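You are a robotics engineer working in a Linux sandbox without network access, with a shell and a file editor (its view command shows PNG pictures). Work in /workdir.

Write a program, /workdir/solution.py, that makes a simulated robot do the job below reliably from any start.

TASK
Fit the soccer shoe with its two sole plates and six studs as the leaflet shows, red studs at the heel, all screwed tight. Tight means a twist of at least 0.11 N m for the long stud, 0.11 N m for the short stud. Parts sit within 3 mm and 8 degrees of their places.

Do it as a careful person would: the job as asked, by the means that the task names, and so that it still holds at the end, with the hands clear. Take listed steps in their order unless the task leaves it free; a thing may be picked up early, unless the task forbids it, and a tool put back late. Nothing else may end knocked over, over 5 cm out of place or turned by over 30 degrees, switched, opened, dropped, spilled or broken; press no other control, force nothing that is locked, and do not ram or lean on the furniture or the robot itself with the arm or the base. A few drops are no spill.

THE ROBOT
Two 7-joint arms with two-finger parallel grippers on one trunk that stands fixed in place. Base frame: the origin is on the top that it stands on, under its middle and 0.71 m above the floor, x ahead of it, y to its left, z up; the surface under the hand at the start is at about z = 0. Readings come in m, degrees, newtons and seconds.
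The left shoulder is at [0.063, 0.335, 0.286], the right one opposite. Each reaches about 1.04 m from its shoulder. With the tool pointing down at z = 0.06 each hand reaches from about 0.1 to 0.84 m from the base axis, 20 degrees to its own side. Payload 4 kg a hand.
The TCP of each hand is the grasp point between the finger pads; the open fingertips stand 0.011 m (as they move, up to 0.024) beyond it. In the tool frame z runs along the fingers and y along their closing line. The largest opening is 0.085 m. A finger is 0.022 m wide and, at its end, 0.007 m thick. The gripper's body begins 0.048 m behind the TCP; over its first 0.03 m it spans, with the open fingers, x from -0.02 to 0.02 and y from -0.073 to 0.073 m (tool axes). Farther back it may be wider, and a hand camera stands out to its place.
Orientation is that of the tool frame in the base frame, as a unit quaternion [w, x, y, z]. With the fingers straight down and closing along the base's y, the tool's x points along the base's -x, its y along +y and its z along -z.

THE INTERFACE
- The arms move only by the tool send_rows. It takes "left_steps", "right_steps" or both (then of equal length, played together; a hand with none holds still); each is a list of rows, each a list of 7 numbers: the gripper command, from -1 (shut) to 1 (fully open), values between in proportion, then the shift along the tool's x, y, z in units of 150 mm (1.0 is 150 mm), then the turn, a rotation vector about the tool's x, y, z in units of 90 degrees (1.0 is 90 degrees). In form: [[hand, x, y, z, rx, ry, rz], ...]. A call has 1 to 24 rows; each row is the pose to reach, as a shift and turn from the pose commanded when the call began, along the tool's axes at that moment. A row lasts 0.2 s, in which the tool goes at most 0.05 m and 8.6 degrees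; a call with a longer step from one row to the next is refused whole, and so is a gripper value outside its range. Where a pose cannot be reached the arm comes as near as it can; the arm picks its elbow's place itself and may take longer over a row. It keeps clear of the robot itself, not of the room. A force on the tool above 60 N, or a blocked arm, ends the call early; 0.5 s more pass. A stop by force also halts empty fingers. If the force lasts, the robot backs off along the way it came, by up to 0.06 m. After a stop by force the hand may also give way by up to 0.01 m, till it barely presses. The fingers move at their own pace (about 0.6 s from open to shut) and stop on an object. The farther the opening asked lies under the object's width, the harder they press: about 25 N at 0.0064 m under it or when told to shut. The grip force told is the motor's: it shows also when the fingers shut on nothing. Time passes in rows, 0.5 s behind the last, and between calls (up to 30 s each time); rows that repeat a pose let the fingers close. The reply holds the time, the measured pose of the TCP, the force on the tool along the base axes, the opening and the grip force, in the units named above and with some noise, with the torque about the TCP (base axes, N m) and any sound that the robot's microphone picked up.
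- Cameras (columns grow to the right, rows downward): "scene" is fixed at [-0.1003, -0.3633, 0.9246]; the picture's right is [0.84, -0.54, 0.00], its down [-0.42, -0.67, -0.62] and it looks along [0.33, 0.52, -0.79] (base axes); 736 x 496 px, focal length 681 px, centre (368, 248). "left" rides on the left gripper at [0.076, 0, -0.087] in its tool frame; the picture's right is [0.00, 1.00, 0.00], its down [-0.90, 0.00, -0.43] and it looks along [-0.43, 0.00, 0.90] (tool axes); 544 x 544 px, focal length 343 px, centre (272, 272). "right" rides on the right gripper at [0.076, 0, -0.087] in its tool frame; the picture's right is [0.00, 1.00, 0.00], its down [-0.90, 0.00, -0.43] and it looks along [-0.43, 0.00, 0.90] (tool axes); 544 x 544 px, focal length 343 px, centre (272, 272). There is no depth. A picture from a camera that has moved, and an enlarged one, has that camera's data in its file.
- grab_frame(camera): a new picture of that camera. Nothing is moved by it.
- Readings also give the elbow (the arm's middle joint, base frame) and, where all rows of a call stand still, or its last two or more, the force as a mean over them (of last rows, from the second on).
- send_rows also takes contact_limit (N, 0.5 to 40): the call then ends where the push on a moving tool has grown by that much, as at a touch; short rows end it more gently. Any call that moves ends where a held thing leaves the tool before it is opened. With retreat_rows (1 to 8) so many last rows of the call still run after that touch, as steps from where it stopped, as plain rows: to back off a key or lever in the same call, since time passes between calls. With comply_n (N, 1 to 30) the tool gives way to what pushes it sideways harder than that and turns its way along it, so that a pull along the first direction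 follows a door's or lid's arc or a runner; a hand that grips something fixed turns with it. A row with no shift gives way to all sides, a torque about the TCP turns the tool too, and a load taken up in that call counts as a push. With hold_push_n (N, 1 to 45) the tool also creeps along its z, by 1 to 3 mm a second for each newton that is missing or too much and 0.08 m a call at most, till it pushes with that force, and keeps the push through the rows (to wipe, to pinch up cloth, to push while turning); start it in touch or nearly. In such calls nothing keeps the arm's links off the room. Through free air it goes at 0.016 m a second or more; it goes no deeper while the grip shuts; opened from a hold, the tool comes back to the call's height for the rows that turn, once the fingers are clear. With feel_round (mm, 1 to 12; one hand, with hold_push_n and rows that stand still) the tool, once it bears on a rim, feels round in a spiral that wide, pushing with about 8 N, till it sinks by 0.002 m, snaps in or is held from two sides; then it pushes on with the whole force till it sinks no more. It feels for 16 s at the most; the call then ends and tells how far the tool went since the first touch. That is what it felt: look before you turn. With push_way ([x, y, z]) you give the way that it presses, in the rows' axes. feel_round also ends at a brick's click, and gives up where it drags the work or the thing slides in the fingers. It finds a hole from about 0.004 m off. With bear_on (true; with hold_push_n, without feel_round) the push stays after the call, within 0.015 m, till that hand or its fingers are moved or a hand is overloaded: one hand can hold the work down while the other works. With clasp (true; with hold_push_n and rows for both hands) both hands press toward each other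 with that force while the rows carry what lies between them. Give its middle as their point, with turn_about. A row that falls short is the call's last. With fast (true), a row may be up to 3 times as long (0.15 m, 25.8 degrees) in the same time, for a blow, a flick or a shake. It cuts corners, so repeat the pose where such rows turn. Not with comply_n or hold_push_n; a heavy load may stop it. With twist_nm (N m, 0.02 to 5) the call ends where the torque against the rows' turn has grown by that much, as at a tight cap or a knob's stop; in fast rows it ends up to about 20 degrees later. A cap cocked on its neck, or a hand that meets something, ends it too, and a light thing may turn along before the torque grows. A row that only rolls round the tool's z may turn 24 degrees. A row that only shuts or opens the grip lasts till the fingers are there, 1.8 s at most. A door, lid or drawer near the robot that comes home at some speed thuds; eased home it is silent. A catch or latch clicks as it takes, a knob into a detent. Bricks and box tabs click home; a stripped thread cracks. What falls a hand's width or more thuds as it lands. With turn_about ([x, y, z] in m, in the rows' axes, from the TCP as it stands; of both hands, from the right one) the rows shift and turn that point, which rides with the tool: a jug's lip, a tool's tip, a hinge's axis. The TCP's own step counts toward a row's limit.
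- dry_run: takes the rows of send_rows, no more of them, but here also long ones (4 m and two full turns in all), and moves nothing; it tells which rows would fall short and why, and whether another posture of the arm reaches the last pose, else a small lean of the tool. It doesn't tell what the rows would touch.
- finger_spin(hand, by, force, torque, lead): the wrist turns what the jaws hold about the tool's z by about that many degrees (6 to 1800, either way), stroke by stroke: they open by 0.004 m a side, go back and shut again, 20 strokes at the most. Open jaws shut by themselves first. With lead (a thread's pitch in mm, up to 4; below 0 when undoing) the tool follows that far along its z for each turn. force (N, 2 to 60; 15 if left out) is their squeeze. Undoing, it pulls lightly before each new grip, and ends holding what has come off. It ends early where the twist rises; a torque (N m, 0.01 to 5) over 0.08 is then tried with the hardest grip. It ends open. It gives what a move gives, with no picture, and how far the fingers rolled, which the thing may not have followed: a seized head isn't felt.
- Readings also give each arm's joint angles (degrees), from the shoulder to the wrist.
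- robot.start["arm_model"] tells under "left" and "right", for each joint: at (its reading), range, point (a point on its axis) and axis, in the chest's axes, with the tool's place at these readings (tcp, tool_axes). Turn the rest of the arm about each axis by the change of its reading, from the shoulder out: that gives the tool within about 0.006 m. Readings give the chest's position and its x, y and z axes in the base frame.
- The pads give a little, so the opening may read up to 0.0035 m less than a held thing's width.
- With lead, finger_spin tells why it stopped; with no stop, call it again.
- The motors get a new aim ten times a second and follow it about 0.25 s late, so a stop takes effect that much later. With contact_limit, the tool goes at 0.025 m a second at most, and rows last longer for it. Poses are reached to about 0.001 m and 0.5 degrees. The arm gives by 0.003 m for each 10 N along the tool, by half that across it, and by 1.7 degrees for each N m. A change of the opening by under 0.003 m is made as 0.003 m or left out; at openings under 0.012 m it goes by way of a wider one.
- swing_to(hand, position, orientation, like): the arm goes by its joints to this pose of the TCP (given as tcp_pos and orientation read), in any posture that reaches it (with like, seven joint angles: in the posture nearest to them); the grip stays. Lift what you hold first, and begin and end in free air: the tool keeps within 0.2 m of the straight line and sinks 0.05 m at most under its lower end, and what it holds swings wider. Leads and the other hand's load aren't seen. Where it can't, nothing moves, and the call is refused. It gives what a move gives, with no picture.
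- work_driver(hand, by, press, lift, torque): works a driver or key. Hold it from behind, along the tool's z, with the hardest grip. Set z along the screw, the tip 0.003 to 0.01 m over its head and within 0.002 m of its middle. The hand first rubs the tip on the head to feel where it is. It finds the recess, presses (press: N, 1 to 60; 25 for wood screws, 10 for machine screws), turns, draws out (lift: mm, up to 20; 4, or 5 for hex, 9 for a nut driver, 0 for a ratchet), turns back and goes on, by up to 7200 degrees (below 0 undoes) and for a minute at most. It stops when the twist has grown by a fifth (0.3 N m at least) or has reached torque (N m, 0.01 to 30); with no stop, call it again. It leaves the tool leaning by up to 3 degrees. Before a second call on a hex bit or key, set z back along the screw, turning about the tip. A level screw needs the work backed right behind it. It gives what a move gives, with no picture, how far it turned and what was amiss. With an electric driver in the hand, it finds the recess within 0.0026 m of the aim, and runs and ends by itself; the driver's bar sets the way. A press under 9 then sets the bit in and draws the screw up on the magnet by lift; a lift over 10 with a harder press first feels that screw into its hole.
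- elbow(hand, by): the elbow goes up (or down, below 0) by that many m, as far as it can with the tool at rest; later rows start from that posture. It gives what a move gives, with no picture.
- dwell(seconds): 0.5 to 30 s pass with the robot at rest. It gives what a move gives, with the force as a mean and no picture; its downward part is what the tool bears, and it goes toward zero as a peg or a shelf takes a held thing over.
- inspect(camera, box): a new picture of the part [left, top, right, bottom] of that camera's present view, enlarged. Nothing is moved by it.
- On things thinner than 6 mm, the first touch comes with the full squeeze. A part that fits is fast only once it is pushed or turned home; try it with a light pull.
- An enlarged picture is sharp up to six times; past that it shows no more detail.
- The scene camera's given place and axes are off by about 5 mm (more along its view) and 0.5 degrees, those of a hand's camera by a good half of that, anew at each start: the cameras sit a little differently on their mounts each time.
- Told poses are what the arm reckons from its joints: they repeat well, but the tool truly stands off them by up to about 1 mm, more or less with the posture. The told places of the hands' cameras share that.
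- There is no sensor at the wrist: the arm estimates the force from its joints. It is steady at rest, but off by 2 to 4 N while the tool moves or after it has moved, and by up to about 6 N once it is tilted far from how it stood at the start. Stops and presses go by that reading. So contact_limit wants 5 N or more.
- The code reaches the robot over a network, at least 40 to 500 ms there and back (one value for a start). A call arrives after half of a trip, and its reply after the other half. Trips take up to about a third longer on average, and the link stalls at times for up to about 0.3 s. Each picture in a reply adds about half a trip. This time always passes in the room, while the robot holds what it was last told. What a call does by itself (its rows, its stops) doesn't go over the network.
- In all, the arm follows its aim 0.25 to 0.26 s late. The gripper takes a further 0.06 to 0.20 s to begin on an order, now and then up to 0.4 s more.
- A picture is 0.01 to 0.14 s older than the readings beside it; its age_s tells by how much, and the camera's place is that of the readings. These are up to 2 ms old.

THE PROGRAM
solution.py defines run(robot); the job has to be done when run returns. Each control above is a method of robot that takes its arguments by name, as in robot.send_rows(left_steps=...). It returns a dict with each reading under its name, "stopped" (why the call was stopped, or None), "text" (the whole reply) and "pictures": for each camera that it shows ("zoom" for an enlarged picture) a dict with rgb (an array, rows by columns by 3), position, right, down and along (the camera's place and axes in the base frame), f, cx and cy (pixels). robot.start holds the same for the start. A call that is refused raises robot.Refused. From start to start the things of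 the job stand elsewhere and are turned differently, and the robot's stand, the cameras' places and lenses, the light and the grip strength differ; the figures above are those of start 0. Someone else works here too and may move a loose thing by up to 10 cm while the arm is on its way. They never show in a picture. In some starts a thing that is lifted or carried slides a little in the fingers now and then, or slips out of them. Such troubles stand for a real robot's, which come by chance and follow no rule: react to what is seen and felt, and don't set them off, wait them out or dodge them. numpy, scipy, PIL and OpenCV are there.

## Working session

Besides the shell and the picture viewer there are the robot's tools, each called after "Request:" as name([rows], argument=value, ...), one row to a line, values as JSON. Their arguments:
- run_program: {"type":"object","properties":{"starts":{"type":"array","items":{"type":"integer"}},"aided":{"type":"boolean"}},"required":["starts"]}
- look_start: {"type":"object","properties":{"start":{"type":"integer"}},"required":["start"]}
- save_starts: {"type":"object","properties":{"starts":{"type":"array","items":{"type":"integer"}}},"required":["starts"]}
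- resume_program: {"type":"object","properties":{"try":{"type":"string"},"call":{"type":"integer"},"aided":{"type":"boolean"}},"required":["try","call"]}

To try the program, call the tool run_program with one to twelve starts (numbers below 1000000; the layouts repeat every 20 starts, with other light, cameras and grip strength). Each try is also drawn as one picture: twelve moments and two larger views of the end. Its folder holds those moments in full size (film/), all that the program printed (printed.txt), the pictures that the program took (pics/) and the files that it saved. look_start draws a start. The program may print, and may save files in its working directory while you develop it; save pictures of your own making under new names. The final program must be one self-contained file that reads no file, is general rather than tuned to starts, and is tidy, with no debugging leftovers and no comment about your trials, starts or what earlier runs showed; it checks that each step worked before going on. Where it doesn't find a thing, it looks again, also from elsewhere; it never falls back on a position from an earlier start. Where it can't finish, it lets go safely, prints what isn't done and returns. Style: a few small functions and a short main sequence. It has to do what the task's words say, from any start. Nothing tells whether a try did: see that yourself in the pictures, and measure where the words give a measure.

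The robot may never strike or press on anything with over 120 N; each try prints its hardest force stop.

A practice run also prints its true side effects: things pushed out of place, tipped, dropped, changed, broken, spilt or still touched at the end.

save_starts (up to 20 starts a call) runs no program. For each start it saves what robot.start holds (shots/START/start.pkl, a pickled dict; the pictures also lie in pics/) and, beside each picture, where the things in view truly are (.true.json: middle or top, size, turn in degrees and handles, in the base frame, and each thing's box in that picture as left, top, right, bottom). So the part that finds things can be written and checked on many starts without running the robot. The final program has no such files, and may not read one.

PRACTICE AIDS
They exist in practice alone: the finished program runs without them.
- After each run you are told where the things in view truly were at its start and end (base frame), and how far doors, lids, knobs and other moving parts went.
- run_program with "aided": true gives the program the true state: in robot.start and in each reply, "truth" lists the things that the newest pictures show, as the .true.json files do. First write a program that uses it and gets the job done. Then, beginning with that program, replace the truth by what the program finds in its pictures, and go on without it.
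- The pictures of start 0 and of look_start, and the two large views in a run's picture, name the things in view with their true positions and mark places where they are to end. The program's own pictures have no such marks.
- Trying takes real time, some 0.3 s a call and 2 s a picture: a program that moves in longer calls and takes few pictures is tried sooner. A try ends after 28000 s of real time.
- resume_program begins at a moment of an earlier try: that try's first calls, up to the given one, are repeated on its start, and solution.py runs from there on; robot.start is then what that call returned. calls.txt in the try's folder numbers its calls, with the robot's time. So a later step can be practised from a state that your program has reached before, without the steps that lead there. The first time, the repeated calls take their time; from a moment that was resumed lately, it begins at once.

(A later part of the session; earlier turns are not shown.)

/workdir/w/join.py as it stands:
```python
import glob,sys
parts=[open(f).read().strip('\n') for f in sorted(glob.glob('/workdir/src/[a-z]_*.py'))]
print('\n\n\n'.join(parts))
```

Request:
run_program(starts=[41,42,44,45,48,50,51,54,55,58], aided=true)

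```text
start 41: the program ran to its end; ended at 1811 s after 711 calls; force stops 0; side effects: stud on the floor; picture: runs/034_start41/film.png
truly, at the start (base frame, m): heel plate middle [0.382, 0.327, 0.013], turned -170.0 degrees; clamped soccer shoe middle [0.342, 0.1, 0.086], turned -90.0 degrees; forefoot plate middle [0.337, -0.112, 0.013], turned -90.0 degrees; long stud middle [0.16, 0.215, 0.008], turned 96.0 degrees; long stud middle [0.141, 0.038, 0.01], turned 123.0 degrees; short stud middle [0.184, 0.286, 0.013], turned -134.0 degrees; short stud middle [0.17, 0.157, 0.01], turned 98.0 degrees; short stud middle [0.232, 0.07, 0.013], turned -90.0 degrees; short stud middle [0.178, -0.04, 0.013], turned -128.0 degrees; front short carton flap middle [0.525, -0.171, 0.145], turned to -0.0 degrees (shut 0.0, open 160.0); stud leaflet middle [0.59, 0.361, 0.264], turned -94.0 degrees; left long carton flap middle [0.678, -0.097, 0.15], turned to 0.0 degrees (shut 0.0, open 160.0); packing tape middle [0.681, -0.163, 0.147], its own corners [[0.457, -0.138, 0.106], [0.461, -0.21, 0.106], [0.905, -0.189, 0.106], [0.901, -0.117, 0.106]], 90% lying open; right long carton flap middle [0.684, -0.23, 0.15], turned to 0.0 degrees (shut 0.0, open 160.0); shoe box lid middle [0.655, 0.346, 0.125], turned to -0.0 degrees (shut 0.0, open 165.0); shipping carton middle [0.681, -0.163, 0.074], turned -87.0 degrees
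truly, at the end (base frame, m): heel plate middle [0.343, 0.198, 0.163], turned -91.0 degrees; clamped soccer shoe middle [0.342, 0.1, 0.086], turned -90.0 degrees; forefoot plate middle [0.342, 0.066, 0.163], turned -90.0 degrees; long stud middle [0.16, 0.215, 0.008], turned 96.0 degrees; short stud middle [0.184, 0.286, 0.013], turned -134.0 degrees; short stud middle [0.17, 0.157, 0.01], turned 98.0 degrees; short stud middle [0.232, 0.07, 0.013], turned -90.0 degrees; short stud middle [0.239, 0.266, 0.013], turned 130.0 degrees; cream work board middle [0.302, 0.1, 0.003], turned -90.0 degrees; stud leaflet middle [0.59, 0.361, 0.264], turned -94.0 degrees; red t-shirt middle [0.224, 0.779, 0.04], its own corners (two of the hem, then the upper outer ends) [[0.305, 0.734, 0.006], [0.137, 0.709, 0.016], [0.16, 0.766, 0.005], [0.26, 0.779, 0.005]], the middle of its top edge [0.137, 0.839, 0.01], 19% lying open; shoe box lid middle [0.655, 0.346, 0.125], turned to -0.0 degrees (shut 0.0, open 165.0)
truly, parts that move: front short carton flap turns from 0 (shut) to 160 (open) degrees: -0 at the start, -0 to -0 on the way, -0 at the end; left long carton flap turns from 0 (shut) to 160 (open) degrees: 0 at the start, 0 to 0 on the way, 0 at the end; right long carton flap turns from 0 (shut) to 160 (open) degrees: 0 at the start, 0 to 0 on the way, 0 at the end; shoe box lid turns from 0 (shut) to 165 (open) degrees: -0 at the start, -0 to -0 on the way, -0 at the end
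#243 FAILED red stud 1
#691 OK grey stud

start 42: the program ran to its end; ended at 3310 s after 1261 calls; force stops 2, the hardest at 73 N; side effects: none; picture: runs/034_start42/film.png
truly, at the start (base frame, m): heel plate middle [0.337, 0.215, 0.013], turned -90.0 degrees; clamped soccer shoe middle [0.342, 0.0, 0.086], turned -90.0 degrees; forefoot plate middle [0.311, -0.222, 0.013], turned 176.0 degrees; long stud middle [0.163, 0.132, 0.01], turned -146.0 degrees; long stud middle [0.156, -0.153, 0.008], turned -77.0 degrees; short stud middle [0.19, 0.189, 0.013], turned -19.0 degrees; short stud middle [0.232, 0.03, 0.013], turned -90.0 degrees; short stud middle [0.183, -0.033, 0.013], turned -156.0 degrees; short stud middle [0.216, -0.089, 0.013], turned 116.0 degrees; front short carton flap middle [0.525, -0.271, 0.145], turned to -0.0 degrees (shut 0.0, open 160.0); stud leaflet middle [0.585, 0.258, 0.264], turned -95.0 degrees; cream work board middle [0.302, 0.0, 0.003], turned -90.0 degrees; left long carton flap middle [0.678, -0.197, 0.15], turned to 0.0 degrees (shut 0.0, open 160.0); shoe box lid middle [0.65, 0.242, 0.125], turned to -0.0 degrees (shut 0.0, open 165.0); packing tape middle [0.681, -0.263, 0.147], its own corners [[0.457, -0.238, 0.106], [0.461, -0.31, 0.106], [0.905, -0.289, 0.106], [0.901, -0.217, 0.106]], 90% lying open
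truly, at the end (base frame, m): heel plate middle [0.342, 0.098, 0.163], turned -90.0 degrees; clamped soccer shoe middle [0.342, 0.0, 0.086], turned -90.0 degrees; forefoot plate middle [0.342, -0.034, 0.163], turned -90.0 degrees; long stud middle [0.163, 0.132, 0.01], turned -146.0 degrees; long stud middle [0.463, 0.149, 0.008], turned 89.0 degrees; short stud middle [0.19, 0.189, 0.013], turned -19.0 degrees; short stud middle [0.232, 0.03, 0.013], turned -90.0 degrees; short stud middle [0.183, -0.033, 0.013], turned -156.0 degrees; short stud middle [0.209, -0.204, 0.013], turned 114.0 degrees; cream work board middle [0.302, 0.0, 0.003], turned -90.0 degrees
truly, parts that move: front short carton flap turns from 0 (shut) to 160 (open) degrees: -0 at the start, -0 to -0 on the way, -0 at the end; left long carton flap turns from 0 (shut) to 160 (open) degrees: 0 at the start, 0 to 0 on the way, -0 at the end; shoe box lid turns from 0 (shut) to 165 (open) degrees: -0 at the start, -0 to -0 on the way, -0 at the end; right long carton flap turns from 0 (shut) to 160 (open) degrees: 0 at the start, 0 to 0 on the way, 0 at the end
#822 FAILED red stud 2
#1257 OK grey stud

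start 44: the program ran to its end; ended at 1568 s after 666 calls; force stops 0; side effects: none; picture: runs/034_start44/film.png
truly, at the start (base frame, m): heel plate middle [0.384, 0.328, 0.013], turned -9.0 degrees; clamped soccer shoe middle [0.342, 0.1, 0.086], turned -90.0 degrees; forefoot plate middle [0.336, -0.138, 0.013], turned 40.0 degrees; long stud middle [0.244, 0.164, 0.016], turned 25.0 degrees; long stud middle [0.141, -0.033, 0.01], turned -156.0 degrees; short stud middle [0.239, 0.276, 0.013], turned 85.0 degrees; short stud middle [0.213, 0.118, 0.013], turned -70.0 degrees; short stud middle [0.166, 0.064, 0.007], turned 150.0 degrees; short stud middle [0.232, -0.05, 0.013], turned -90.0 degrees; stud leaflet middle [0.582, 0.355, 0.264], turned -91.0 degrees; front short carton flap middle [0.525, -0.171, 0.145], turned to -0.0 degrees (shut 0.0, open 160.0); shoe box lid middle [0.648, 0.343, 0.125], turned to -0.0 degrees (shut 0.0, open 165.0); left long carton flap middle [0.678, -0.097, 0.15], turned to 0.0 degrees (shut 0.0, open 160.0); packing tape middle [0.681, -0.163, 0.147], its own corners [[0.457, -0.138, 0.106], [0.461, -0.21, 0.106], [0.905, -0.189, 0.106], [0.901, -0.117, 0.106]], 90% lying open; cream work board middle [0.302, 0.1, 0.003], turned -90.0 degrees; right long carton flap middle [0.684, -0.23, 0.15], turned to 0.0 degrees (shut 0.0, open 160.0)
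truly, at the end (base frame, m): heel plate middle [0.343, 0.198, 0.163], turned -89.0 degrees; clamped soccer shoe middle [0.342, 0.1, 0.086], turned -90.0 degrees; forefoot plate middle [0.341, 0.066, 0.163], turned -90.0 degrees; long stud middle [0.533, 0.163, 0.008], turned -113.0 degrees; long stud middle [0.141, -0.033, 0.01], turned -156.0 degrees; short stud middle [0.239, 0.276, 0.013], turned 85.0 degrees; short stud middle [0.213, 0.118, 0.013], turned -70.0 degrees; short stud middle [0.242, -0.149, 0.013], turned 151.0 degrees; short stud middle [0.232, -0.05, 0.013], turned -90.0 degrees; front short carton flap middle [0.525, -0.171, 0.145], turned to -0.0 degrees (shut 0.0, open 160.0); cream work board middle [0.302, 0.1, 0.003], turned -90.0 degrees
truly, parts that move: front short carton flap turns from 0 (shut) to 160 (open) degrees: -0 at the start, -0 to -0 on the way, -0 at the end; shoe box lid turns from 0 (shut) to 165 (open) degrees: -0 at the start, -0 to -0 on the way, -0 at the end; left long carton flap turns from 0 (shut) to 160 (open) degrees: 0 at the start, 0 to 0 on the way, 0 at the end; right long carton flap turns from 0 (shut) to 160 (open) degrees: 0 at the start, 0 to 0 on the way, 0 at the end
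#342 FAILED red stud 2
#664 OK grey stud

start 45: the program ran to its end; ended at 2823 s after 1106 calls; force stops 0; side effects: none; picture: runs/034_start45/film.png
truly, at the start (base frame, m): heel plate middle [0.356, 0.236, 0.013], turned -4.0 degrees; clamped soccer shoe middle [0.342, 0.0, 0.086], turned -90.0 degrees; forefoot plate middle [0.337, -0.212, 0.013], turned -90.0 degrees; long stud middle [0.232, 0.09, 0.016], turned -90.0 degrees; long stud middle [0.111, -0.057, 0.01], turned 1.0 degrees; short stud middle [0.198, 0.117, 0.013], turned 150.0 degrees; short stud middle [0.151, 0.077, 0.007], turned 62.0 degrees; short stud middle [0.178, -0.023, 0.013], turned -14.0 degrees; short stud middle [0.16, -0.189, 0.007], turned 37.0 degrees; stud leaflet middle [0.605, 0.257, 0.264], turned -96.0 degrees; front short carton flap middle [0.525, -0.271, 0.145], turned to -0.0 degrees (shut 0.0, open 160.0); cream work board middle [0.302, 0.0, 0.003], turned -90.0 degrees; shoe box lid middle [0.67, 0.24, 0.125], turned to -0.0 degrees (shut 0.0, open 165.0)
truly, at the end (base frame, m): 
truly, parts that move: front short carton flap turns from 0 (shut) to 160 (open) degrees: -0 at the start, -0 to -0 on the way, -0 at the end; shoe box lid turns from 0 (shut) to 165 (open) degrees: -0 at the start, -0 to -0 on the way, -0 at the end; left long carton flap turns from 0 (shut) to 160 (open) degrees: 0 at the start, 0 to 0 on the way, 0 at the end; right long carton flap turns from 0 (shut) to 160 (open) degrees: 0 at the start, 0 to 0 on the way, 0 at the end
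#488 FAILED grey stud 1
#1100 OK red stud

start 48: the program ran to its end; ended at 2220 s after 915 calls; force stops 0; side effects: none; picture: runs/034_start48/film.png
truly, at the start (base frame, m): heel plate middle [0.382, 0.232, 0.013], turned 110.0 degrees; clamped soccer shoe middle [0.342, 0.0, 0.086], turned -90.0 degrees; forefoot plate middle [0.337, -0.212, 0.013], turned -90.0 degrees; long stud middle [0.247, 0.077, 0.016], turned 76.0 degrees; long stud middle [0.154, -0.017, 0.008], turned 85.0 degrees; short stud middle [0.21, 0.142, 0.013], turned -78.0 degrees; short stud middle [0.195, 0.02, 0.013], turned 124.0 degrees; short stud middle [0.23, -0.067, 0.013], turned 22.0 degrees; short stud middle [0.202, -0.182, 0.013], turned 140.0 degrees; stud leaflet middle [0.591, 0.247, 0.264], turned -90.0 degrees; front short carton flap middle [0.525, -0.271, 0.145], turned to -0.0 degrees (shut 0.0, open 160.0); left long carton flap middle [0.678, -0.197, 0.15], turned to 0.0 degrees (shut 0.0, open 160.0); shoe box lid middle [0.657, 0.237, 0.125], turned to -0.0 degrees (shut 0.0, open 165.0); cream work board middle [0.302, 0.0, 0.003], turned -90.0 degrees; packing tape middle [0.681, -0.263, 0.147], its own corners [[0.457, -0.238, 0.106], [0.461, -0.31, 0.106], [0.905, -0.289, 0.106], [0.901, -0.217, 0.106]], 90% lying open
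truly, at the end (base frame, m): heel plate middle [0.341, 0.098, 0.163], turned -91.0 degrees; clamped soccer shoe middle [0.342, 0.0, 0.086], turned -90.0 degrees; forefoot plate middle [0.341, -0.033, 0.163], turned -90.0 degrees; long stud middle [0.3, 0.247, 0.016], turned -52.0 degrees; long stud middle [0.154, -0.017, 0.008], turned 85.0 degrees; short stud middle [0.21, 0.142, 0.013], turned -78.0 degrees; short stud middle [0.195, 0.02, 0.013], turned 124.0 degrees; short stud middle [0.207, 0.205, 0.013], turned -99.0 degrees; short stud middle [0.202, -0.182, 0.013], turned 140.0 degrees; stud leaflet middle [0.591, 0.247, 0.264], turned -90.0 degrees; cream work board middle [0.302, 0.0, 0.003], turned -90.0 degrees; shoe box lid middle [0.657, 0.237, 0.125], turned to -0.0 degrees (shut 0.0, open 165.0); shoe box middle [0.656, 0.251, 0.064], turned -88.0 degrees
truly, parts that move: front short carton flap turns from 0 (shut) to 160 (open) degrees: -0 at the start, -0 to -0 on the way, -0 at the end; left long carton flap turns from 0 (shut) to 160 (open) degrees: 0 at the start, 0 to 0 on the way, 0 at the end; shoe box lid turns from 0 (shut) to 165 (open) degrees: -0 at the start, -0 to -0 on the way, -0 at the end; right long carton flap turns from 0 (shut) to 160 (open) degrees: 0 at the start, 0 to 0 on the way, 0 at the end
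#580 OK grey stud
#913 OK red stud

start 50: the program ran to its end; ended at 1216 s after 558 calls; force stops 0; side effects: none; picture: runs/034_start50/film.png
truly, at the start (base frame, m): heel plate middle [0.341, 0.315, 0.013], turned -90.0 degrees; clamped soccer shoe middle [0.345, 0.1, 0.086], turned -90.0 degrees; forefoot plate middle [0.338, -0.112, 0.013], turned -90.0 degrees; long stud middle [0.162, 0.16, 0.008], turned 73.0 degrees; long stud middle [0.161, 0.085, 0.01], turned -77.0 degrees; short stud middle [0.16, 0.234, 0.007], turned 4.0 degrees; short stud middle [0.235, 0.131, 0.013], turned -90.0 degrees; short stud middle [0.2, 0.101, 0.013], turned 65.0 degrees; short stud middle [0.137, -0.04, 0.007], turned -38.0 degrees; stud leaflet middle [0.57, 0.344, 0.264], turned -91.0 degrees; front short carton flap middle [0.525, -0.171, 0.145], turned to -0.0 degrees (shut 0.0, open 160.0); left long carton flap middle [0.678, -0.097, 0.15], turned to 0.0 degrees (shut 0.0, open 160.0); packing tape middle [0.681, -0.163, 0.147], its own corners [[0.457, -0.138, 0.106], [0.461, -0.21, 0.106], [0.905, -0.189, 0.106], [0.901, -0.117, 0.106]], 90% lying open; shoe box lid middle [0.636, 0.332, 0.125], turned to -0.0 degrees (shut 0.0, open 165.0); Tempo Run packing slip middle [0.693, -0.163, 0.126], its own corners [[0.556, -0.274, 0.126], [0.835, -0.267, 0.127], [0.83, -0.051, 0.127], [0.551, -0.059, 0.126]], 100% lying open; right long carton flap middle [0.684, -0.23, 0.15], turned to 0.0 degrees (shut 0.0, open 160.0)
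truly, at the end (base frame, m): heel plate middle [0.345, 0.198, 0.163], turned -90.0 degrees; clamped soccer shoe middle [0.345, 0.1, 0.086], turned -90.0 degrees; forefoot plate middle [0.345, 0.067, 0.163], turned -90.0 degrees; long stud middle [0.162, 0.16, 0.008], turned 73.0 degrees; long stud middle [0.244, 0.308, 0.016], turned 31.0 degrees; short stud middle [0.16, 0.234, 0.007], turned 4.0 degrees; short stud middle [0.235, 0.131, 0.013], turned -90.0 degrees; short stud middle [0.201, 0.102, 0.013], turned 64.0 degrees; short stud middle [0.21, -0.105, 0.013], turned 66.0 degrees; cream work board middle [0.305, 0.1, 0.003], turned -90.0 degrees
truly, parts that move: front short carton flap turns from 0 (shut) to 160 (open) degrees: -0 at the start, -0 to -0 on the way, -0 at the end; left long carton flap turns from 0 (shut) to 160 (open) degrees: 0 at the start, 0 to 0 on the way, 0 at the end; shoe box lid turns from 0 (shut) to 165 (open) degrees: -0 at the start, -0 to -0 on the way, -0 at the end; right long carton flap turns from 0 (shut) to 160 (open) degrees: 0 at the start, 0 to 0 on the way, 0 at the end
#303 OK red stud
#556 OK grey stud

start 51: the program ran to its end; ended at 2006 s after 849 calls; force stops 0; side effects: none; picture: runs/034_start51/film.png
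truly, at the start (base frame, m): heel plate middle [0.343, 0.237, 0.013], turned -93.0 degrees; clamped soccer shoe middle [0.357, 0.023, 0.086], turned 90.0 degrees; forefoot plate middle [0.319, -0.189, 0.013], turned -93.0 degrees; long stud middle [0.183, 0.14, 0.016], turned 10.0 degrees; long stud middle [0.17, -0.004, 0.016], turned 118.0 degrees; short stud middle [0.186, 0.192, 0.013], turned 34.0 degrees; short stud middle [0.218, 0.086, 0.013], turned -82.0 degrees; short stud middle [0.164, 0.049, 0.01], turned 62.0 degrees; short stud middle [0.178, -0.113, 0.013], turned 103.0 degrees; front short carton flap middle [0.525, -0.221, 0.145], turned to -0.0 degrees (shut 0.0, open 160.0); left long carton flap middle [0.678, -0.147, 0.15], turned to 0.0 degrees (shut 0.0, open 160.0); packing tape middle [0.681, -0.213, 0.147], its own corners [[0.457, -0.188, 0.106], [0.461, -0.26, 0.106], [0.905, -0.239, 0.106], [0.901, -0.167, 0.106]], 90% lying open; Tempo Run packing slip middle [0.693, -0.213, 0.126], its own corners [[0.556, -0.324, 0.126], [0.835, -0.317, 0.127], [0.83, -0.101, 0.127], [0.551, -0.109, 0.126]], 100% lying open; right long carton flap middle [0.684, -0.28, 0.15], turned to 0.0 degrees (shut 0.0, open 160.0); stud leaflet middle [0.597, 0.304, 0.264], turned -92.0 degrees; shipping carton middle [0.681, -0.213, 0.074], turned -87.0 degrees
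truly, at the end (base frame, m): heel plate middle [0.356, -0.075, 0.163], turned 91.0 degrees; clamped soccer shoe middle [0.357, 0.023, 0.086], turned 90.0 degrees; forefoot plate middle [0.357, 0.057, 0.163], turned 90.0 degrees; long stud middle [0.183, 0.14, 0.016], turned 10.0 degrees; short stud middle [0.186, 0.192, 0.013], turned 34.0 degrees; short stud middle [0.218, 0.086, 0.013], turned -82.0 degrees; short stud middle [0.276, 0.232, 0.013], turned -53.0 degrees; short stud middle [0.245, -0.008, 0.014], turned -178.0 degrees; cream work board middle [0.296, 0.024, 0.003], turned -93.0 degrees; stud leaflet middle [0.597, 0.304, 0.264], turned -92.0 degrees; red t-shirt middle [0.224, 0.729, 0.04], its own corners (two of the hem, then the upper outer ends) [[0.305, 0.684, 0.006], [0.137, 0.659, 0.016], [0.16, 0.716, 0.005], [0.26, 0.729, 0.005]], the middle of its top edge [0.137, 0.789, 0.01], 19% lying open; shoe box lid middle [0.663, 0.291, 0.125], turned to -0.0 degrees (shut 0.0, open 165.0); shoe box middle [0.662, 0.306, 0.064], turned -89.0 degrees
truly, parts that move: front short carton flap turns from 0 (shut) to 160 (open) degrees: -0 at the start, -0 to -0 on the way, -0 at the end; left long carton flap turns from 0 (shut) to 160 (open) degrees: 0 at the start, 0 to 0 on the way, -0 at the end; right long carton flap turns from 0 (shut) to 160 (open) degrees: 0 at the start, 0 to 0 on the way, -0 at the end; shoe box lid turns from 0 (shut) to 165 (open) degrees: -0 at the start, -0 to -0 on the way, -0 at the end
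#503 FAILED red stud 3
#839 OK grey stud

start 54: the program ran to its end; ended at 1692 s after 713 calls; force stops 0; side effects: none; picture: runs/034_start54/film.png
truly, at the start (base frame, m): heel plate middle [0.405, 0.161, 0.013], turned 175.0 degrees; clamped soccer shoe middle [0.342, -0.05, 0.086], turned -90.0 degrees; forefoot plate middle [0.337, -0.262, 0.013], turned -90.0 degrees; long stud middle [0.198, 0.052, 0.016], turned 100.0 degrees; long stud middle [0.197, -0.12, 0.016], turned -88.0 degrees; short stud middle [0.193, 0.093, 0.013], turned -42.0 degrees; short stud middle [0.219, 0.007, 0.013], turned -137.0 degrees; short stud middle [0.162, -0.092, 0.007], turned -96.0 degrees; short stud middle [0.184, -0.184, 0.013], turned 30.0 degrees; front short carton flap middle [0.525, -0.321, 0.145], turned to -0.0 degrees (shut 0.0, open 160.0); stud leaflet middle [0.57, 0.205, 0.264], turned -90.0 degrees; left long carton flap middle [0.678, -0.247, 0.15], turned to 0.0 degrees (shut 0.0, open 160.0); packing tape middle [0.681, -0.313, 0.147], its own corners [[0.457, -0.288, 0.106], [0.461, -0.36, 0.106], [0.905, -0.339, 0.106], [0.901, -0.267, 0.106]], 90% lying open; shoe box lid middle [0.636, 0.194, 0.125], turned to -0.0 degrees (shut 0.0, open 165.0); right long carton flap middle [0.684, -0.38, 0.15], turned to 0.0 degrees (shut 0.0, open 160.0); Tempo Run packing slip middle [0.693, -0.313, 0.126], its own corners [[0.556, -0.424, 0.126], [0.835, -0.417, 0.127], [0.83, -0.201, 0.127], [0.551, -0.209, 0.126]], 100% lying open
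truly, at the end (base frame, m): heel plate middle [0.342, 0.048, 0.163], turned -90.0 degrees; clamped soccer shoe middle [0.342, -0.05, 0.086], turned -90.0 degrees; forefoot plate middle [0.342, -0.084, 0.163], turned -90.0 degrees; long stud middle [0.271, -0.297, 0.016], turned -112.0 degrees; long stud middle [0.197, -0.12, 0.016], turned -88.0 degrees; short stud middle [0.193, 0.093, 0.013], turned -42.0 degrees; short stud middle [0.219, 0.007, 0.013], turned -137.0 degrees; short stud middle [0.209, -0.255, 0.013], turned 167.0 degrees; short stud middle [0.184, -0.184, 0.013], turned 30.0 degrees; cream work board middle [0.302, -0.05, 0.003], turned -90.0 degrees; left long carton flap middle [0.678, -0.247, 0.15], turned to 0.0 degrees (shut 0.0, open 160.0); packing tape middle [0.681, -0.313, 0.147], its own corners [[0.457, -0.288, 0.106], [0.461, -0.36, 0.106], [0.905, -0.339, 0.106], [0.901, -0.267, 0.106]], 90% lying open; right long carton flap middle [0.684, -0.38, 0.15], turned to 0.0 degrees (shut 0.0, open 160.0)
truly, parts that move: front short carton flap turns from 0 (shut) to 160 (open) degrees: -0 at the start, -0 to -0 on the way, -0 at the end; left long carton flap turns from 0 (shut) to 160 (open) degrees: 0 at the start, 0 to 0 on the way, 0 at the end; shoe box lid turns from 0 (shut) to 165 (open) degrees: -0 at the start, -0 to -0 on the way, -0 at the end; right long carton flap turns from 0 (shut) to 160 (open) degrees: 0 at the start, 0 to 0 on the way, 0 at the end
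#490 OK grey stud
#707 OK red stud

start 55: the program ran to its end; ended at 2357 s after 952 calls; force stops 0; side effects: none; picture: runs/034_start55/film.png
truly, at the start (base frame, m): heel plate middle [0.296, 0.237, 0.013], turned -45.0 degrees; clamped soccer shoe middle [0.292, 0.0, 0.086], turned -90.0 degrees; forefoot plate middle [0.263, -0.237, 0.013], turned -179.0 degrees; long stud middle [0.118, 0.068, 0.012], turned 18.0 degrees; long stud middle [0.192, -0.124, 0.016], turned 6.0 degrees; short stud middle [0.193, 0.187, 0.013], turned 96.0 degrees; short stud middle [0.186, 0.016, 0.013], turned 37.0 degrees; short stud middle [0.144, -0.055, 0.013], turned -55.0 degrees; short stud middle [0.111, -0.169, 0.007], turned -102.0 degrees; stud leaflet middle [0.544, 0.257, 0.264], turned -92.0 degrees; front short carton flap middle [0.475, -0.271, 0.145], turned to -0.0 degrees (shut 0.0, open 160.0); shoe box lid middle [0.609, 0.244, 0.125], turned to -0.0 degrees (shut 0.0, open 165.0); cream work board middle [0.252, 0.0, 0.003], turned -90.0 degrees; left long carton flap middle [0.628, -0.197, 0.15], turned to 0.0 degrees (shut 0.0, open 160.0); packing tape middle [0.631, -0.263, 0.147], its own corners [[0.407, -0.238, 0.106], [0.411, -0.31, 0.106], [0.855, -0.289, 0.106], [0.851, -0.217, 0.106]], 90% lying open; shoe box middle [0.609, 0.259, 0.064], turned -89.0 degrees
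truly, at the end (base frame, m): heel plate middle [0.292, 0.097, 0.163], turned -90.0 degrees; clamped soccer shoe middle [0.292, 0.0, 0.086], turned -90.0 degrees; forefoot plate middle [0.291, -0.033, 0.163], turned -90.0 degrees; long stud middle [0.158, 0.083, 0.016], turned 52.0 degrees; long stud middle [0.192, -0.124, 0.016], turned 6.0 degrees; short stud middle [0.193, 0.187, 0.013], turned 96.0 degrees; short stud middle [0.186, 0.016, 0.013], turned 37.0 degrees; short stud middle [0.144, -0.055, 0.013], turned -55.0 degrees; short stud middle [0.189, -0.248, 0.013], turned -113.0 degrees; cream work board middle [0.252, 0.0, 0.003], turned -90.0 degrees; stud leaflet middle [0.544, 0.257, 0.264], turned -92.0 degrees
truly, parts that move: front short carton flap turns from 0 (shut) to 160 (open) degrees: -0 at the start, -0 to -0 on the way, -0 at the end; shoe box lid turns from 0 (shut) to 165 (open) degrees: -0 at the start, -0 to -0 on the way, -0 at the end; left long carton flap turns from 0 (shut) to 160 (open) degrees: 0 at the start, 0 to 0 on the way, 0 at the end; right long carton flap turns from 0 (shut) to 160 (open) degrees: 0 at the start, 0 to 0 on the way, 0 at the end
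#573 OK grey stud
#943 OK red stud

start 58: the program ran to its end; ended at 2130 s after 931 calls; force stops 0; side effects: none; picture: runs/034_start58/film.png
truly, at the start (base frame, m): heel plate middle [0.304, 0.279, 0.013], turned 57.0 degrees; clamped soccer shoe middle [0.292, 0.05, 0.086], turned -90.0 degrees; forefoot plate middle [0.269, -0.187, 0.013], turned -17.0 degrees; long stud middle [0.144, 0.158, 0.016], turned 45.0 degrees; long stud middle [0.139, -0.038, 0.016], turned 84.0 degrees; short stud middle [0.158, 0.21, 0.013], turned 115.0 degrees; short stud middle [0.179, 0.12, 0.013], turned -143.0 degrees; short stud middle [0.11, 0.008, 0.007], turned 55.0 degrees; short stud middle [0.167, -0.12, 0.013], turned 163.0 degrees; stud leaflet middle [0.517, 0.297, 0.264], turned -90.0 degrees; front short carton flap middle [0.475, -0.221, 0.145], turned to -0.0 degrees (shut 0.0, open 160.0); left long carton flap middle [0.628, -0.147, 0.15], turned to 0.0 degrees (shut 0.0, open 160.0); packing tape middle [0.631, -0.213, 0.147], its own corners [[0.407, -0.188, 0.106], [0.411, -0.26, 0.106], [0.855, -0.239, 0.106], [0.851, -0.167, 0.106]], 90% lying open; Tempo Run packing slip middle [0.643, -0.213, 0.126], its own corners [[0.506, -0.324, 0.126], [0.785, -0.317, 0.127], [0.78, -0.101, 0.127], [0.501, -0.109, 0.126]], 100% lying open; shoe box lid middle [0.582, 0.286, 0.125], turned to -0.0 degrees (shut 0.0, open 165.0); right long carton flap middle [0.634, -0.28, 0.15], turned to 0.0 degrees (shut 0.0, open 160.0)
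truly, at the end (base frame, m): heel plate middle [0.292, 0.149, 0.163], turned -90.0 degrees; clamped soccer shoe middle [0.292, 0.05, 0.086], turned -90.0 degrees; forefoot plate middle [0.292, 0.017, 0.163], turned -90.0 degrees; long stud middle [0.253, 0.299, 0.016], turned -23.0 degrees; long stud middle [0.139, -0.038, 0.016], turned 84.0 degrees; short stud middle [0.158, 0.21, 0.013], turned 115.0 degrees; short stud middle [0.179, 0.119, 0.013], turned -144.0 degrees; short stud middle [0.311, -0.198, 0.013], turned 81.0 degrees; short stud middle [0.167, -0.12, 0.013], turned 163.0 degrees; front short carton flap middle [0.475, -0.221, 0.145], turned to -0.0 degrees (shut 0.0, open 160.0); left long carton flap middle [0.628, -0.147, 0.15], turned to 0.0 degrees (shut 0.0, open 160.0); packing tape middle [0.631, -0.213, 0.147], its own corners [[0.407, -0.188, 0.106], [0.411, -0.26, 0.106], [0.855, -0.239, 0.106], [0.851, -0.167, 0.106]], 90% lying open; right long carton flap middle [0.634, -0.28, 0.15], turned to 0.0 degrees (shut 0.0, open 160.0); cream work board middle [0.252, 0.05, 0.003], turned -90.0 degrees; shipping carton middle [0.631, -0.213, 0.074], turned -87.0 degrees
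truly, parts that move: front short carton flap turns from 0 (shut) to 160 (open) degrees: -0 at the start, -0 to -0 on the way, -0 at the end; left long carton flap turns from 0 (shut) to 160 (open) degrees: 0 at the start, 0 to 0 on the way, 0 at the end; shoe box lid turns from 0 (shut) to 165 (open) degrees: -0 at the start, -0 to -0 on the way, -0 at the end; right long carton flap turns from 0 (shut) to 160 (open) degrees: 0 at the start, 0 to 0 on the way, 0 at the end
#469 OK red stud
#924 OK grey stud
```

```bash
cd /workdir; ls runs | tail -15; cat w/show.sh; w/show.sh 034_start42 "DROP|LOCATED|Setback|FAILED|stopped" | tail -60
```

```text
033_start39
033_start52
033_start53
033_start54
033_start55
034_start41
034_start42
034_start44
034_start45
034_start48
034_start50
034_start51
034_start54
034_start55
034_start58
#!/bin/bash
# show.sh run pattern : short story of a run
grep -E "${2:-Setback|LOCATED .* plate|DROP|FAILED|plan way}" /workdir/runs/$1/log.txt | sed -E "s/\('(heel|forefoot) plate', //; s/Setback: /! /; s/ +/ /g; s/ plate//" | uniq -c -f1 | sed -E 's/^ +1 //; s/^ +//' | cut -c1-${3:-110}
#187 LOCATED red stud [ 436.5 -234.9 10. ] tilt 112 ('long stud', [0.44, -0.237, 0.008], 112)
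! the right hand did not get to [ 0.43 -0.24 0.05]
#232 LOCATED red stud [ 436.7 -234.7 10.1] tilt 112 ('long stud', [0.44, -0.237, 0.008], 112)
#261 LOCATED red stud [ 396.3 -246.9 16. ] tilt 112 ('long stud', [0.401, -0.246, 0.014], 112)
#286 LOCATED red stud [ 363.7 -245. 14.8] tilt 90 ('long stud', [0.368, -0.246, 0.014], 90)
#302 [685.2] put_down r p=[270.1 207.1 33.9] F=[0.4, -1.3, 2.8] w=16.5 q7=49.6 stopped in row 6 (right hand): 
#313 LOCATED red stud [270.5 207.2 14.8] tilt 90 ('long stud', [0.272, 0.203, 0.014], 90)
#339 LOCATED red stud [240.1 248. 14.8] tilt 90 ('long stud', [0.24, 0.243, 0.014], 90)
#368 LOCATED red stud [237.6 248. 11. ] tilt 0 ('long stud', [0.237, 0.248, 0.016], 0)
#383 DROP [276. 200. 251.]
#421 LOCATED red stud [468.3 149.5 8.9] tilt 92 ('long stud', [0.463, 0.149, 0.008], 90)
#425 [965.8] travel l p=[454.7 155.2 153. ] F=[-1.1, -0.2, 1.2] w=28.1 q7=141.5 stopped in row 3 (left hand): 
! the left hand did not get to [0.45 0.16 0.06]
#507 LOCATED red stud [468. 149.8 9. ] tilt 87 ('long stud', [0.463, 0.149, 0.008], 90)
#511 [1189.0] travel r p=[454.7 156.3 152.7] F=[-0.2, -2.0, 2.8] w=27.7 q7=93.6 stopped in row 3 (right hand):
! the right hand did not get to [0.45 0.16 0.06]
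#528 LOCATED red stud [468.4 149.6 8.8] tilt 90 ('long stud', [0.463, 0.149, 0.008], 90)
#532 [1248.2] travel r p=[463.7 152.2 154.9] F=[-0.3, -1.6, 4.0] w=28.1 q7=92.8 stopped in row 3 (right hand):
! the right hand did not get to [0.46 0.15 0.06]
#548 LOCATED red stud [468.2 149.7 8.8] tilt 89 ('long stud', [0.463, 0.149, 0.008], 90)
#554 [1316.9] travel l p=[441.5 192. 120.9] F=[-3.9, 0.0, -0.5] w=28.4 q7=-22.3 stopped in row 5 (left hand): 
! the left hand did not get to [0.44 0.19 0.06]
#598 LOCATED red stud [468.7 149.5 8.8] tilt 90 ('long stud', [0.463, 0.149, 0.008], 90)
#602 [1440.6] travel l p=[464.7 151.7 154.7] F=[-2.1, -1.3, 1.0] w=28.1 q7=142.8 stopped in row 3 (left hand):
! the left hand did not get to [0.46 0.15 0.06]
#629 LOCATED red stud [468.2 149.7 8.8] tilt 91 ('long stud', [0.463, 0.149, 0.008], 90)
#635 [1574.7] travel l p=[444.6 189.7 105.4] F=[-0.7, 0.1, -2.3] w=28.7 q7=173.6 stopped in row 5 (left hand):
! the left hand did not get to [0.44 0.19 0.06]
#655 LOCATED red stud [468. 148.7 8.8] tilt 89 ('long stud', [0.463, 0.149, 0.008], 90)
#663 [1655.2] shut_on l p=[447.5 183.7 47.3] F=[-1.4, -0.4, -1.9] w=28.4 q7=134.7 stopped in row 1 (left hand)
! the fingers met something at the red stud
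#679 LOCATED red stud [468.5 149.9 8.9] tilt 91 ('long stud', [0.463, 0.149, 0.008], 90)
#688 [1742.8] shut_on r p=[458.4 154.1 38.9] F=[-0.6, 0.7, 2.5] w=28.1 q7=90.8 stopped in row 1 (right hand): 
! the fingers met something at the red stud
#739 LOCATED red stud [467.9 148.5 8.8] tilt 90 ('long stud', [0.463, 0.149, 0.008], 90)
#747 [1916.6] shut_on l p=[458.2 153.8 39. ] F=[-2.3, -0.7, 0.9] w=27.7 q7=-118.7 stopped in row 1 (left hand)
! the fingers met something at the red stud
#764 LOCATED red stud [467.9 149.4 9. ] tilt 87 ('long stud', [0.463, 0.149, 0.008], 90)
#772 [1992.3] shut_on l p=[450.2 180.5 40.3] F=[-1.7, 0.3, -2.6] w=29.7 q7=133.5 stopped in row 1 (left hand):
! the fingers met something at the red stud
#788 LOCATED red stud [468.3 148.6 8.8] tilt 90 ('long stud', [0.463, 0.149, 0.008], 90)
#795 [2061.7] shut_on l p=[466.4 149. 41.2] F=[-3.1, -0.4, -0.6] w=28.1 q7=124.9 stopped in row 1 (left hand):
! the fingers met something at the red stud
#813 LOCATED red stud [468.2 149.7 8.9] tilt 89 ('long stud', [0.463, 0.149, 0.008], 90)
#822 [2137.4] shut_on l p=[449.6 177.7 46.3] F=[-1.4, -1.4, -3.1] w=28.7 q7=175.4 stopped in row 1 (left hand)
! the fingers met something at the red stud
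FAILED red stud 2
#852 LOCATED grey stud [215.9 -89.2 11. ] tilt 0 ('short stud', [0.216, -0.089, 0.013], 0)
#864 DROP [215. -89. 68.]
#995 LOCATED grey stud [215.4 -88.9 11. ] tilt 0 ('short stud', [0.216, -0.089, 0.013], 0)
#1009 DROP [244. -85. 250.]
#1043 LOCATED grey stud [244.2 -46.8 15.6] tilt 137 ('short stud', [0.244, -0.048, 0.014], 137)
#1073 LOCATED grey stud [209.4 250.7 15. ] tilt 179 ('short stud', [0.209, 0.25, 0.013], 180)
#1101 LOCATED grey stud [ 270. -245. 14.8] tilt 90 ('short stud', [0.271, -0.247, 0.014], 90)
#1131 LOCATED grey stud [ 298.3 -244.2 11. ] tilt 0 ('short stud', [0.299, -0.243, 0.013], 0)
#1145 DROP [ 312. -112. 254.]
#1179 LOCATED grey stud [ 346.3 -156.5 15.7] tilt 137 ('short stud', [0.347, -0.157, 0.014], 137)
#1210 LOCATED grey stud [270.9 249.6 14.9] tilt 89 ('short stud', [0.271, 0.251, 0.014], 90)
#1237 LOCATED grey stud [ 210.2 -248.7 11. ] tilt 0 ('short stud', [0.21, -0.249, 0.013], 0)
#1254 [3302.2] put_down l p=[ 209.3 -204.6 32.1] F=[-0.2, -1.9, -0.3] w=16.8 q7=-74.7 stopped in row 6 (left h
```

```bash
cd /workdir; wc -l src/*; cat w/mk.sh; cat w/hooks.py; cat w/e10.py
```

```text
   78 src/a_geom.py
  131 src/b_parts.py
  172 src/c_vision.py
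   99 src/c_wfind.py
   78 src/c_xstud.py
  244 src/d_arm.py
   63 src/e_room.py
  225 src/f_bench.py
  186 src/g_hand.py
  189 src/h_plates.py
  183 src/i_studs.py
   51 src/z_main.py
 1699 total
#!/bin/bash
# mk.sh final | mk.sh [experiment.py]
cd /workdir
python w/join.py > solution.py
if [ "$1" != final ]; then cat w/dev.py w/hooks.py $1 >> solution.py; fi
python -m py_compile solution.py && wc -l solution.py; date

# ---- development hooks
import sys as _sys
def _who(depth=2):
    f=_sys._getframe(depth)
    while f.f_code.co_name in ('move','go','send','<listcomp>','<genexpr>','<lambda>','set_opening','wrapped'): f=f.f_back
    return f
def _wrap(name,after,owner=None):
    old=getattr(owner,name) if owner else globals()[name]
    def wrapped(*a,**k):
        r=old(*a,**k)
        after(r,_who(),*a,**k)
        return r
    setattr(owner,name,wrapped) if owner else globals().__setitem__(name,wrapped)
def _short(arm,tag):
    r=arm.reply; s=arm.side
    extra=[l[:90] for l in r['text'].split('\n') if l and not l.startswith(('left_','right_','chest','clock','left joints','right joints','stopped'))]
    log(f"[{r['clock']}] {tag} {s[0]} p={(np.array(r[s+'_tcp_pos'])*1000).round(1)} F={r[s+'_ft_force']} w={r[s+'_gripper_width']*1000:.1f} q7={r[s+'_joint angles'][6]} {(r['stopped'] or '')[:110]} {extra or ''}")
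def _after_send(r,f,arm,poses,**k):
    if k or r or f.f_code.co_name in ('catch_thread','stands_pull','shut_on','turn_over','shove_plate'): _short(arm,f.f_code.co_name)
_wrap('send',_after_send,Arm)
def _after_swing(r,f,arm,goal):
    if arm.reply['stopped']: _short(arm,'swing')
_wrap('swing',_after_swing,Arm)
_wrap('look',lambda r,f,arm,*a,**k: keep(f.f_code.co_name,arm,r,load=arm.load and (arm.load.part.name,arm.load.held.copy())),Arm)
def _pose(p): return f'{(p[:3,3]*1000).round(1)} tilt {tilt_of(p):.0f}'
def _after_agreement(r,f,part,pose,pictures,*a):
    n=f.f_code.co_name
    if n in ('find_shoe','spot_plate') or part in (HEEL_PLATE.lug_top,FOREFOOT_PLATE.lug_top): return
    L=f.f_locals; ref={'pick':'pose','check_load':'expected','lay_plate':'seat','stud_gap':'seat','find_plated_shoe':'guess'}.get(n)
    extra=''
    if ref: extra=f'd={((pose-L[ref])[:3,3]*1000).round(1)} turn={turn_of(inverse(L[ref])@pose).round(1)}'
    if n=='check_load': extra+=f' {"SLID" if pose is L["slid"] else ""} ev {evidence(part,pose,pictures):.0f}/{evidence(part,L["slid"],pictures):.0f} held {((inverse(L["tool"])@pose)[:3,3]*1000).round(1)}'
    if n=='aim_at_post': extra=f'd={((pose[:3,3]-L["post"])*1000).round(1)}'
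    if LOG: LOG[-1].setdefault('fit',(getattr(part,'name','post'),pose))
    log(f'{n} {getattr(part,"name","post")} ag={r:.2f} {_pose(pose)} {extra}')
_wrap('agreement',_after_agreement)
def _truth_near(pose,word):
    T=[t for t in (TAPE.truth or []) if word in t['name']]
    t=min(T,key=lambda t:norm(t['centre']-pose[:3,3]),default=None)
    return t and (t['name'],t['centre'],t.get('tilt'))
_wrap('locate_stud',lambda r,f,*a: log('LOCATED',a[1].name,_pose(r),_truth_near(r,' stud')))
_wrap('locate_plate',lambda r,f,*a: log('LOCATED',a[1].name,_pose(r),_truth_near(r,' plate')))
def _after_follow(r,f,bench,plans,purpose):
    if 'view' in purpose: return
    tool=r.pose
    log('plan',purpose,f'{r.merit:.1f}',r.arm.side,r.then is not None and len(r.then)>0,(tool[:3,3]*1000).round(1),f'yaw {heading(tool[:3,1])-90:.0f} lean {np.degrees(np.arcsin(np.cross(tool[:3,1],tool[:3,2])[2]*-1)):.0f}')
_wrap('follow',_after_follow,Bench)
_wrap('survey',lambda r,f,bench,spot: log('survey',spot.round(2),[(s.part.name[0],round(float(s.strength),1),*(s.at*1000).round().astype(int).tolist()) for s in bench.loose if s.strength>0.5]))
def _after_attempt(r,f,bench,action,*a): log(f"==== [{bench.arm.reply['clock']}]",getattr(action,"__name__",""),[getattr(x,'name',getattr(x,'side',x)) for x in a],r); dump(); _sys.stdout.flush()
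_wrap('attempt',_after_attempt)
_run=run
def run(robot):
    try: _run(Tape(robot,*SOURCE))
    finally: dump()
SOURCE=()

_print=print
def print(*a):
    line=' '.join(str(x) for x in a)
    with open('log.txt','a') as f: f.write(line+'\n')
    if not line.startswith('#') and not (QUIET and 'Setback' in line): _print(f'#{TAPE.n if TAPE else 0}',line)
QUIET=False

OTHERS=[]; LOST=[]
_note=Bench.note
def note(self,sign):
    if sign.part in (RED_STUD,GREY_STUD) and any(norm((sign.at-o)[:2])<0.016 for o in OTHERS): sign.part=Marker
    _note(self,sign)
class Marker: name='other'
Bench.note=note
class Lost(Exception): pass
_ls=locate_stud
def locate_stud(bench,stud):
    try: return _ls(bench,stud)
    except Setback as e:
        if 'was found' in str(e): raise Lost()
        if 'no view' in str(e): log('NOVIEW')
        raise
def _run(robot):
    global catch_thread
    bench=Bench(robot); attempt(bench,locate_shoe); attempt(bench,locate_board)
    for plate in (HEEL_PLATE,FOREFOOT_PLATE):
        if not attempt(bench,fit_plate,plate): return
    rng=np.random.default_rng(int(abs(robot.start['pictures']['scene']['rgb'].sum()))+SEED)
    for stud in (RED_STUD,GREY_STUD)[::rng.choice([1,-1])]:
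        first=max((s for s in bench.loose if s.part is stud),key=lambda s:s.strength)
        for s in bench.loose:
            if s is not first and s.part is stud and s.strength>0.55: OTHERS.append(s.at); s.part=Marker
        number=int(rng.integers(2)) if stud is RED_STUD else int(rng.integers(2,6))
        for k in range(DROPS+1):
            def catch_thread(bench,number):
                arm=bench.arm
                if k==DROPS: put_down(bench); return
                goal=raised(first_turn(arm,bench.post(number),arm.load.held)[0],32*MM); u=rng.random()
                if u<0.3: arm.go(raised(arm.pose,rng.uniform(0.03,max(0.25-arm.pose[2,3],0.031))))
                else:
                    arm.rise(); share=rng.uniform(0,1)
                    arm.swing(aloft(arm.pose_at(arm.reading('joint angles')*(1-share)+arm.posture(aloft(goal))[0]*share)))
                arm.move(arm.pose@frame(turn=Y*rng.uniform(-16,16))) if arm.pose[2,3]>0.2 else None
                let_go(arm); arm.rest(3); log('DROP',(arm.pose[:3,3]*1000).round())
            try:
                if k: attempt(bench,lambda b:(free_hand(b),check_sole(b)))
                ok=attempt(bench,start_stud,stud,number)
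            except Lost: ok=False
            if not ok: print('FAILED',stud.name,k); break
        else: print('OK',stud.name)
        if not attempt(bench,free_hand): return
SEED=1; DROPS=3; QUIET=True
```

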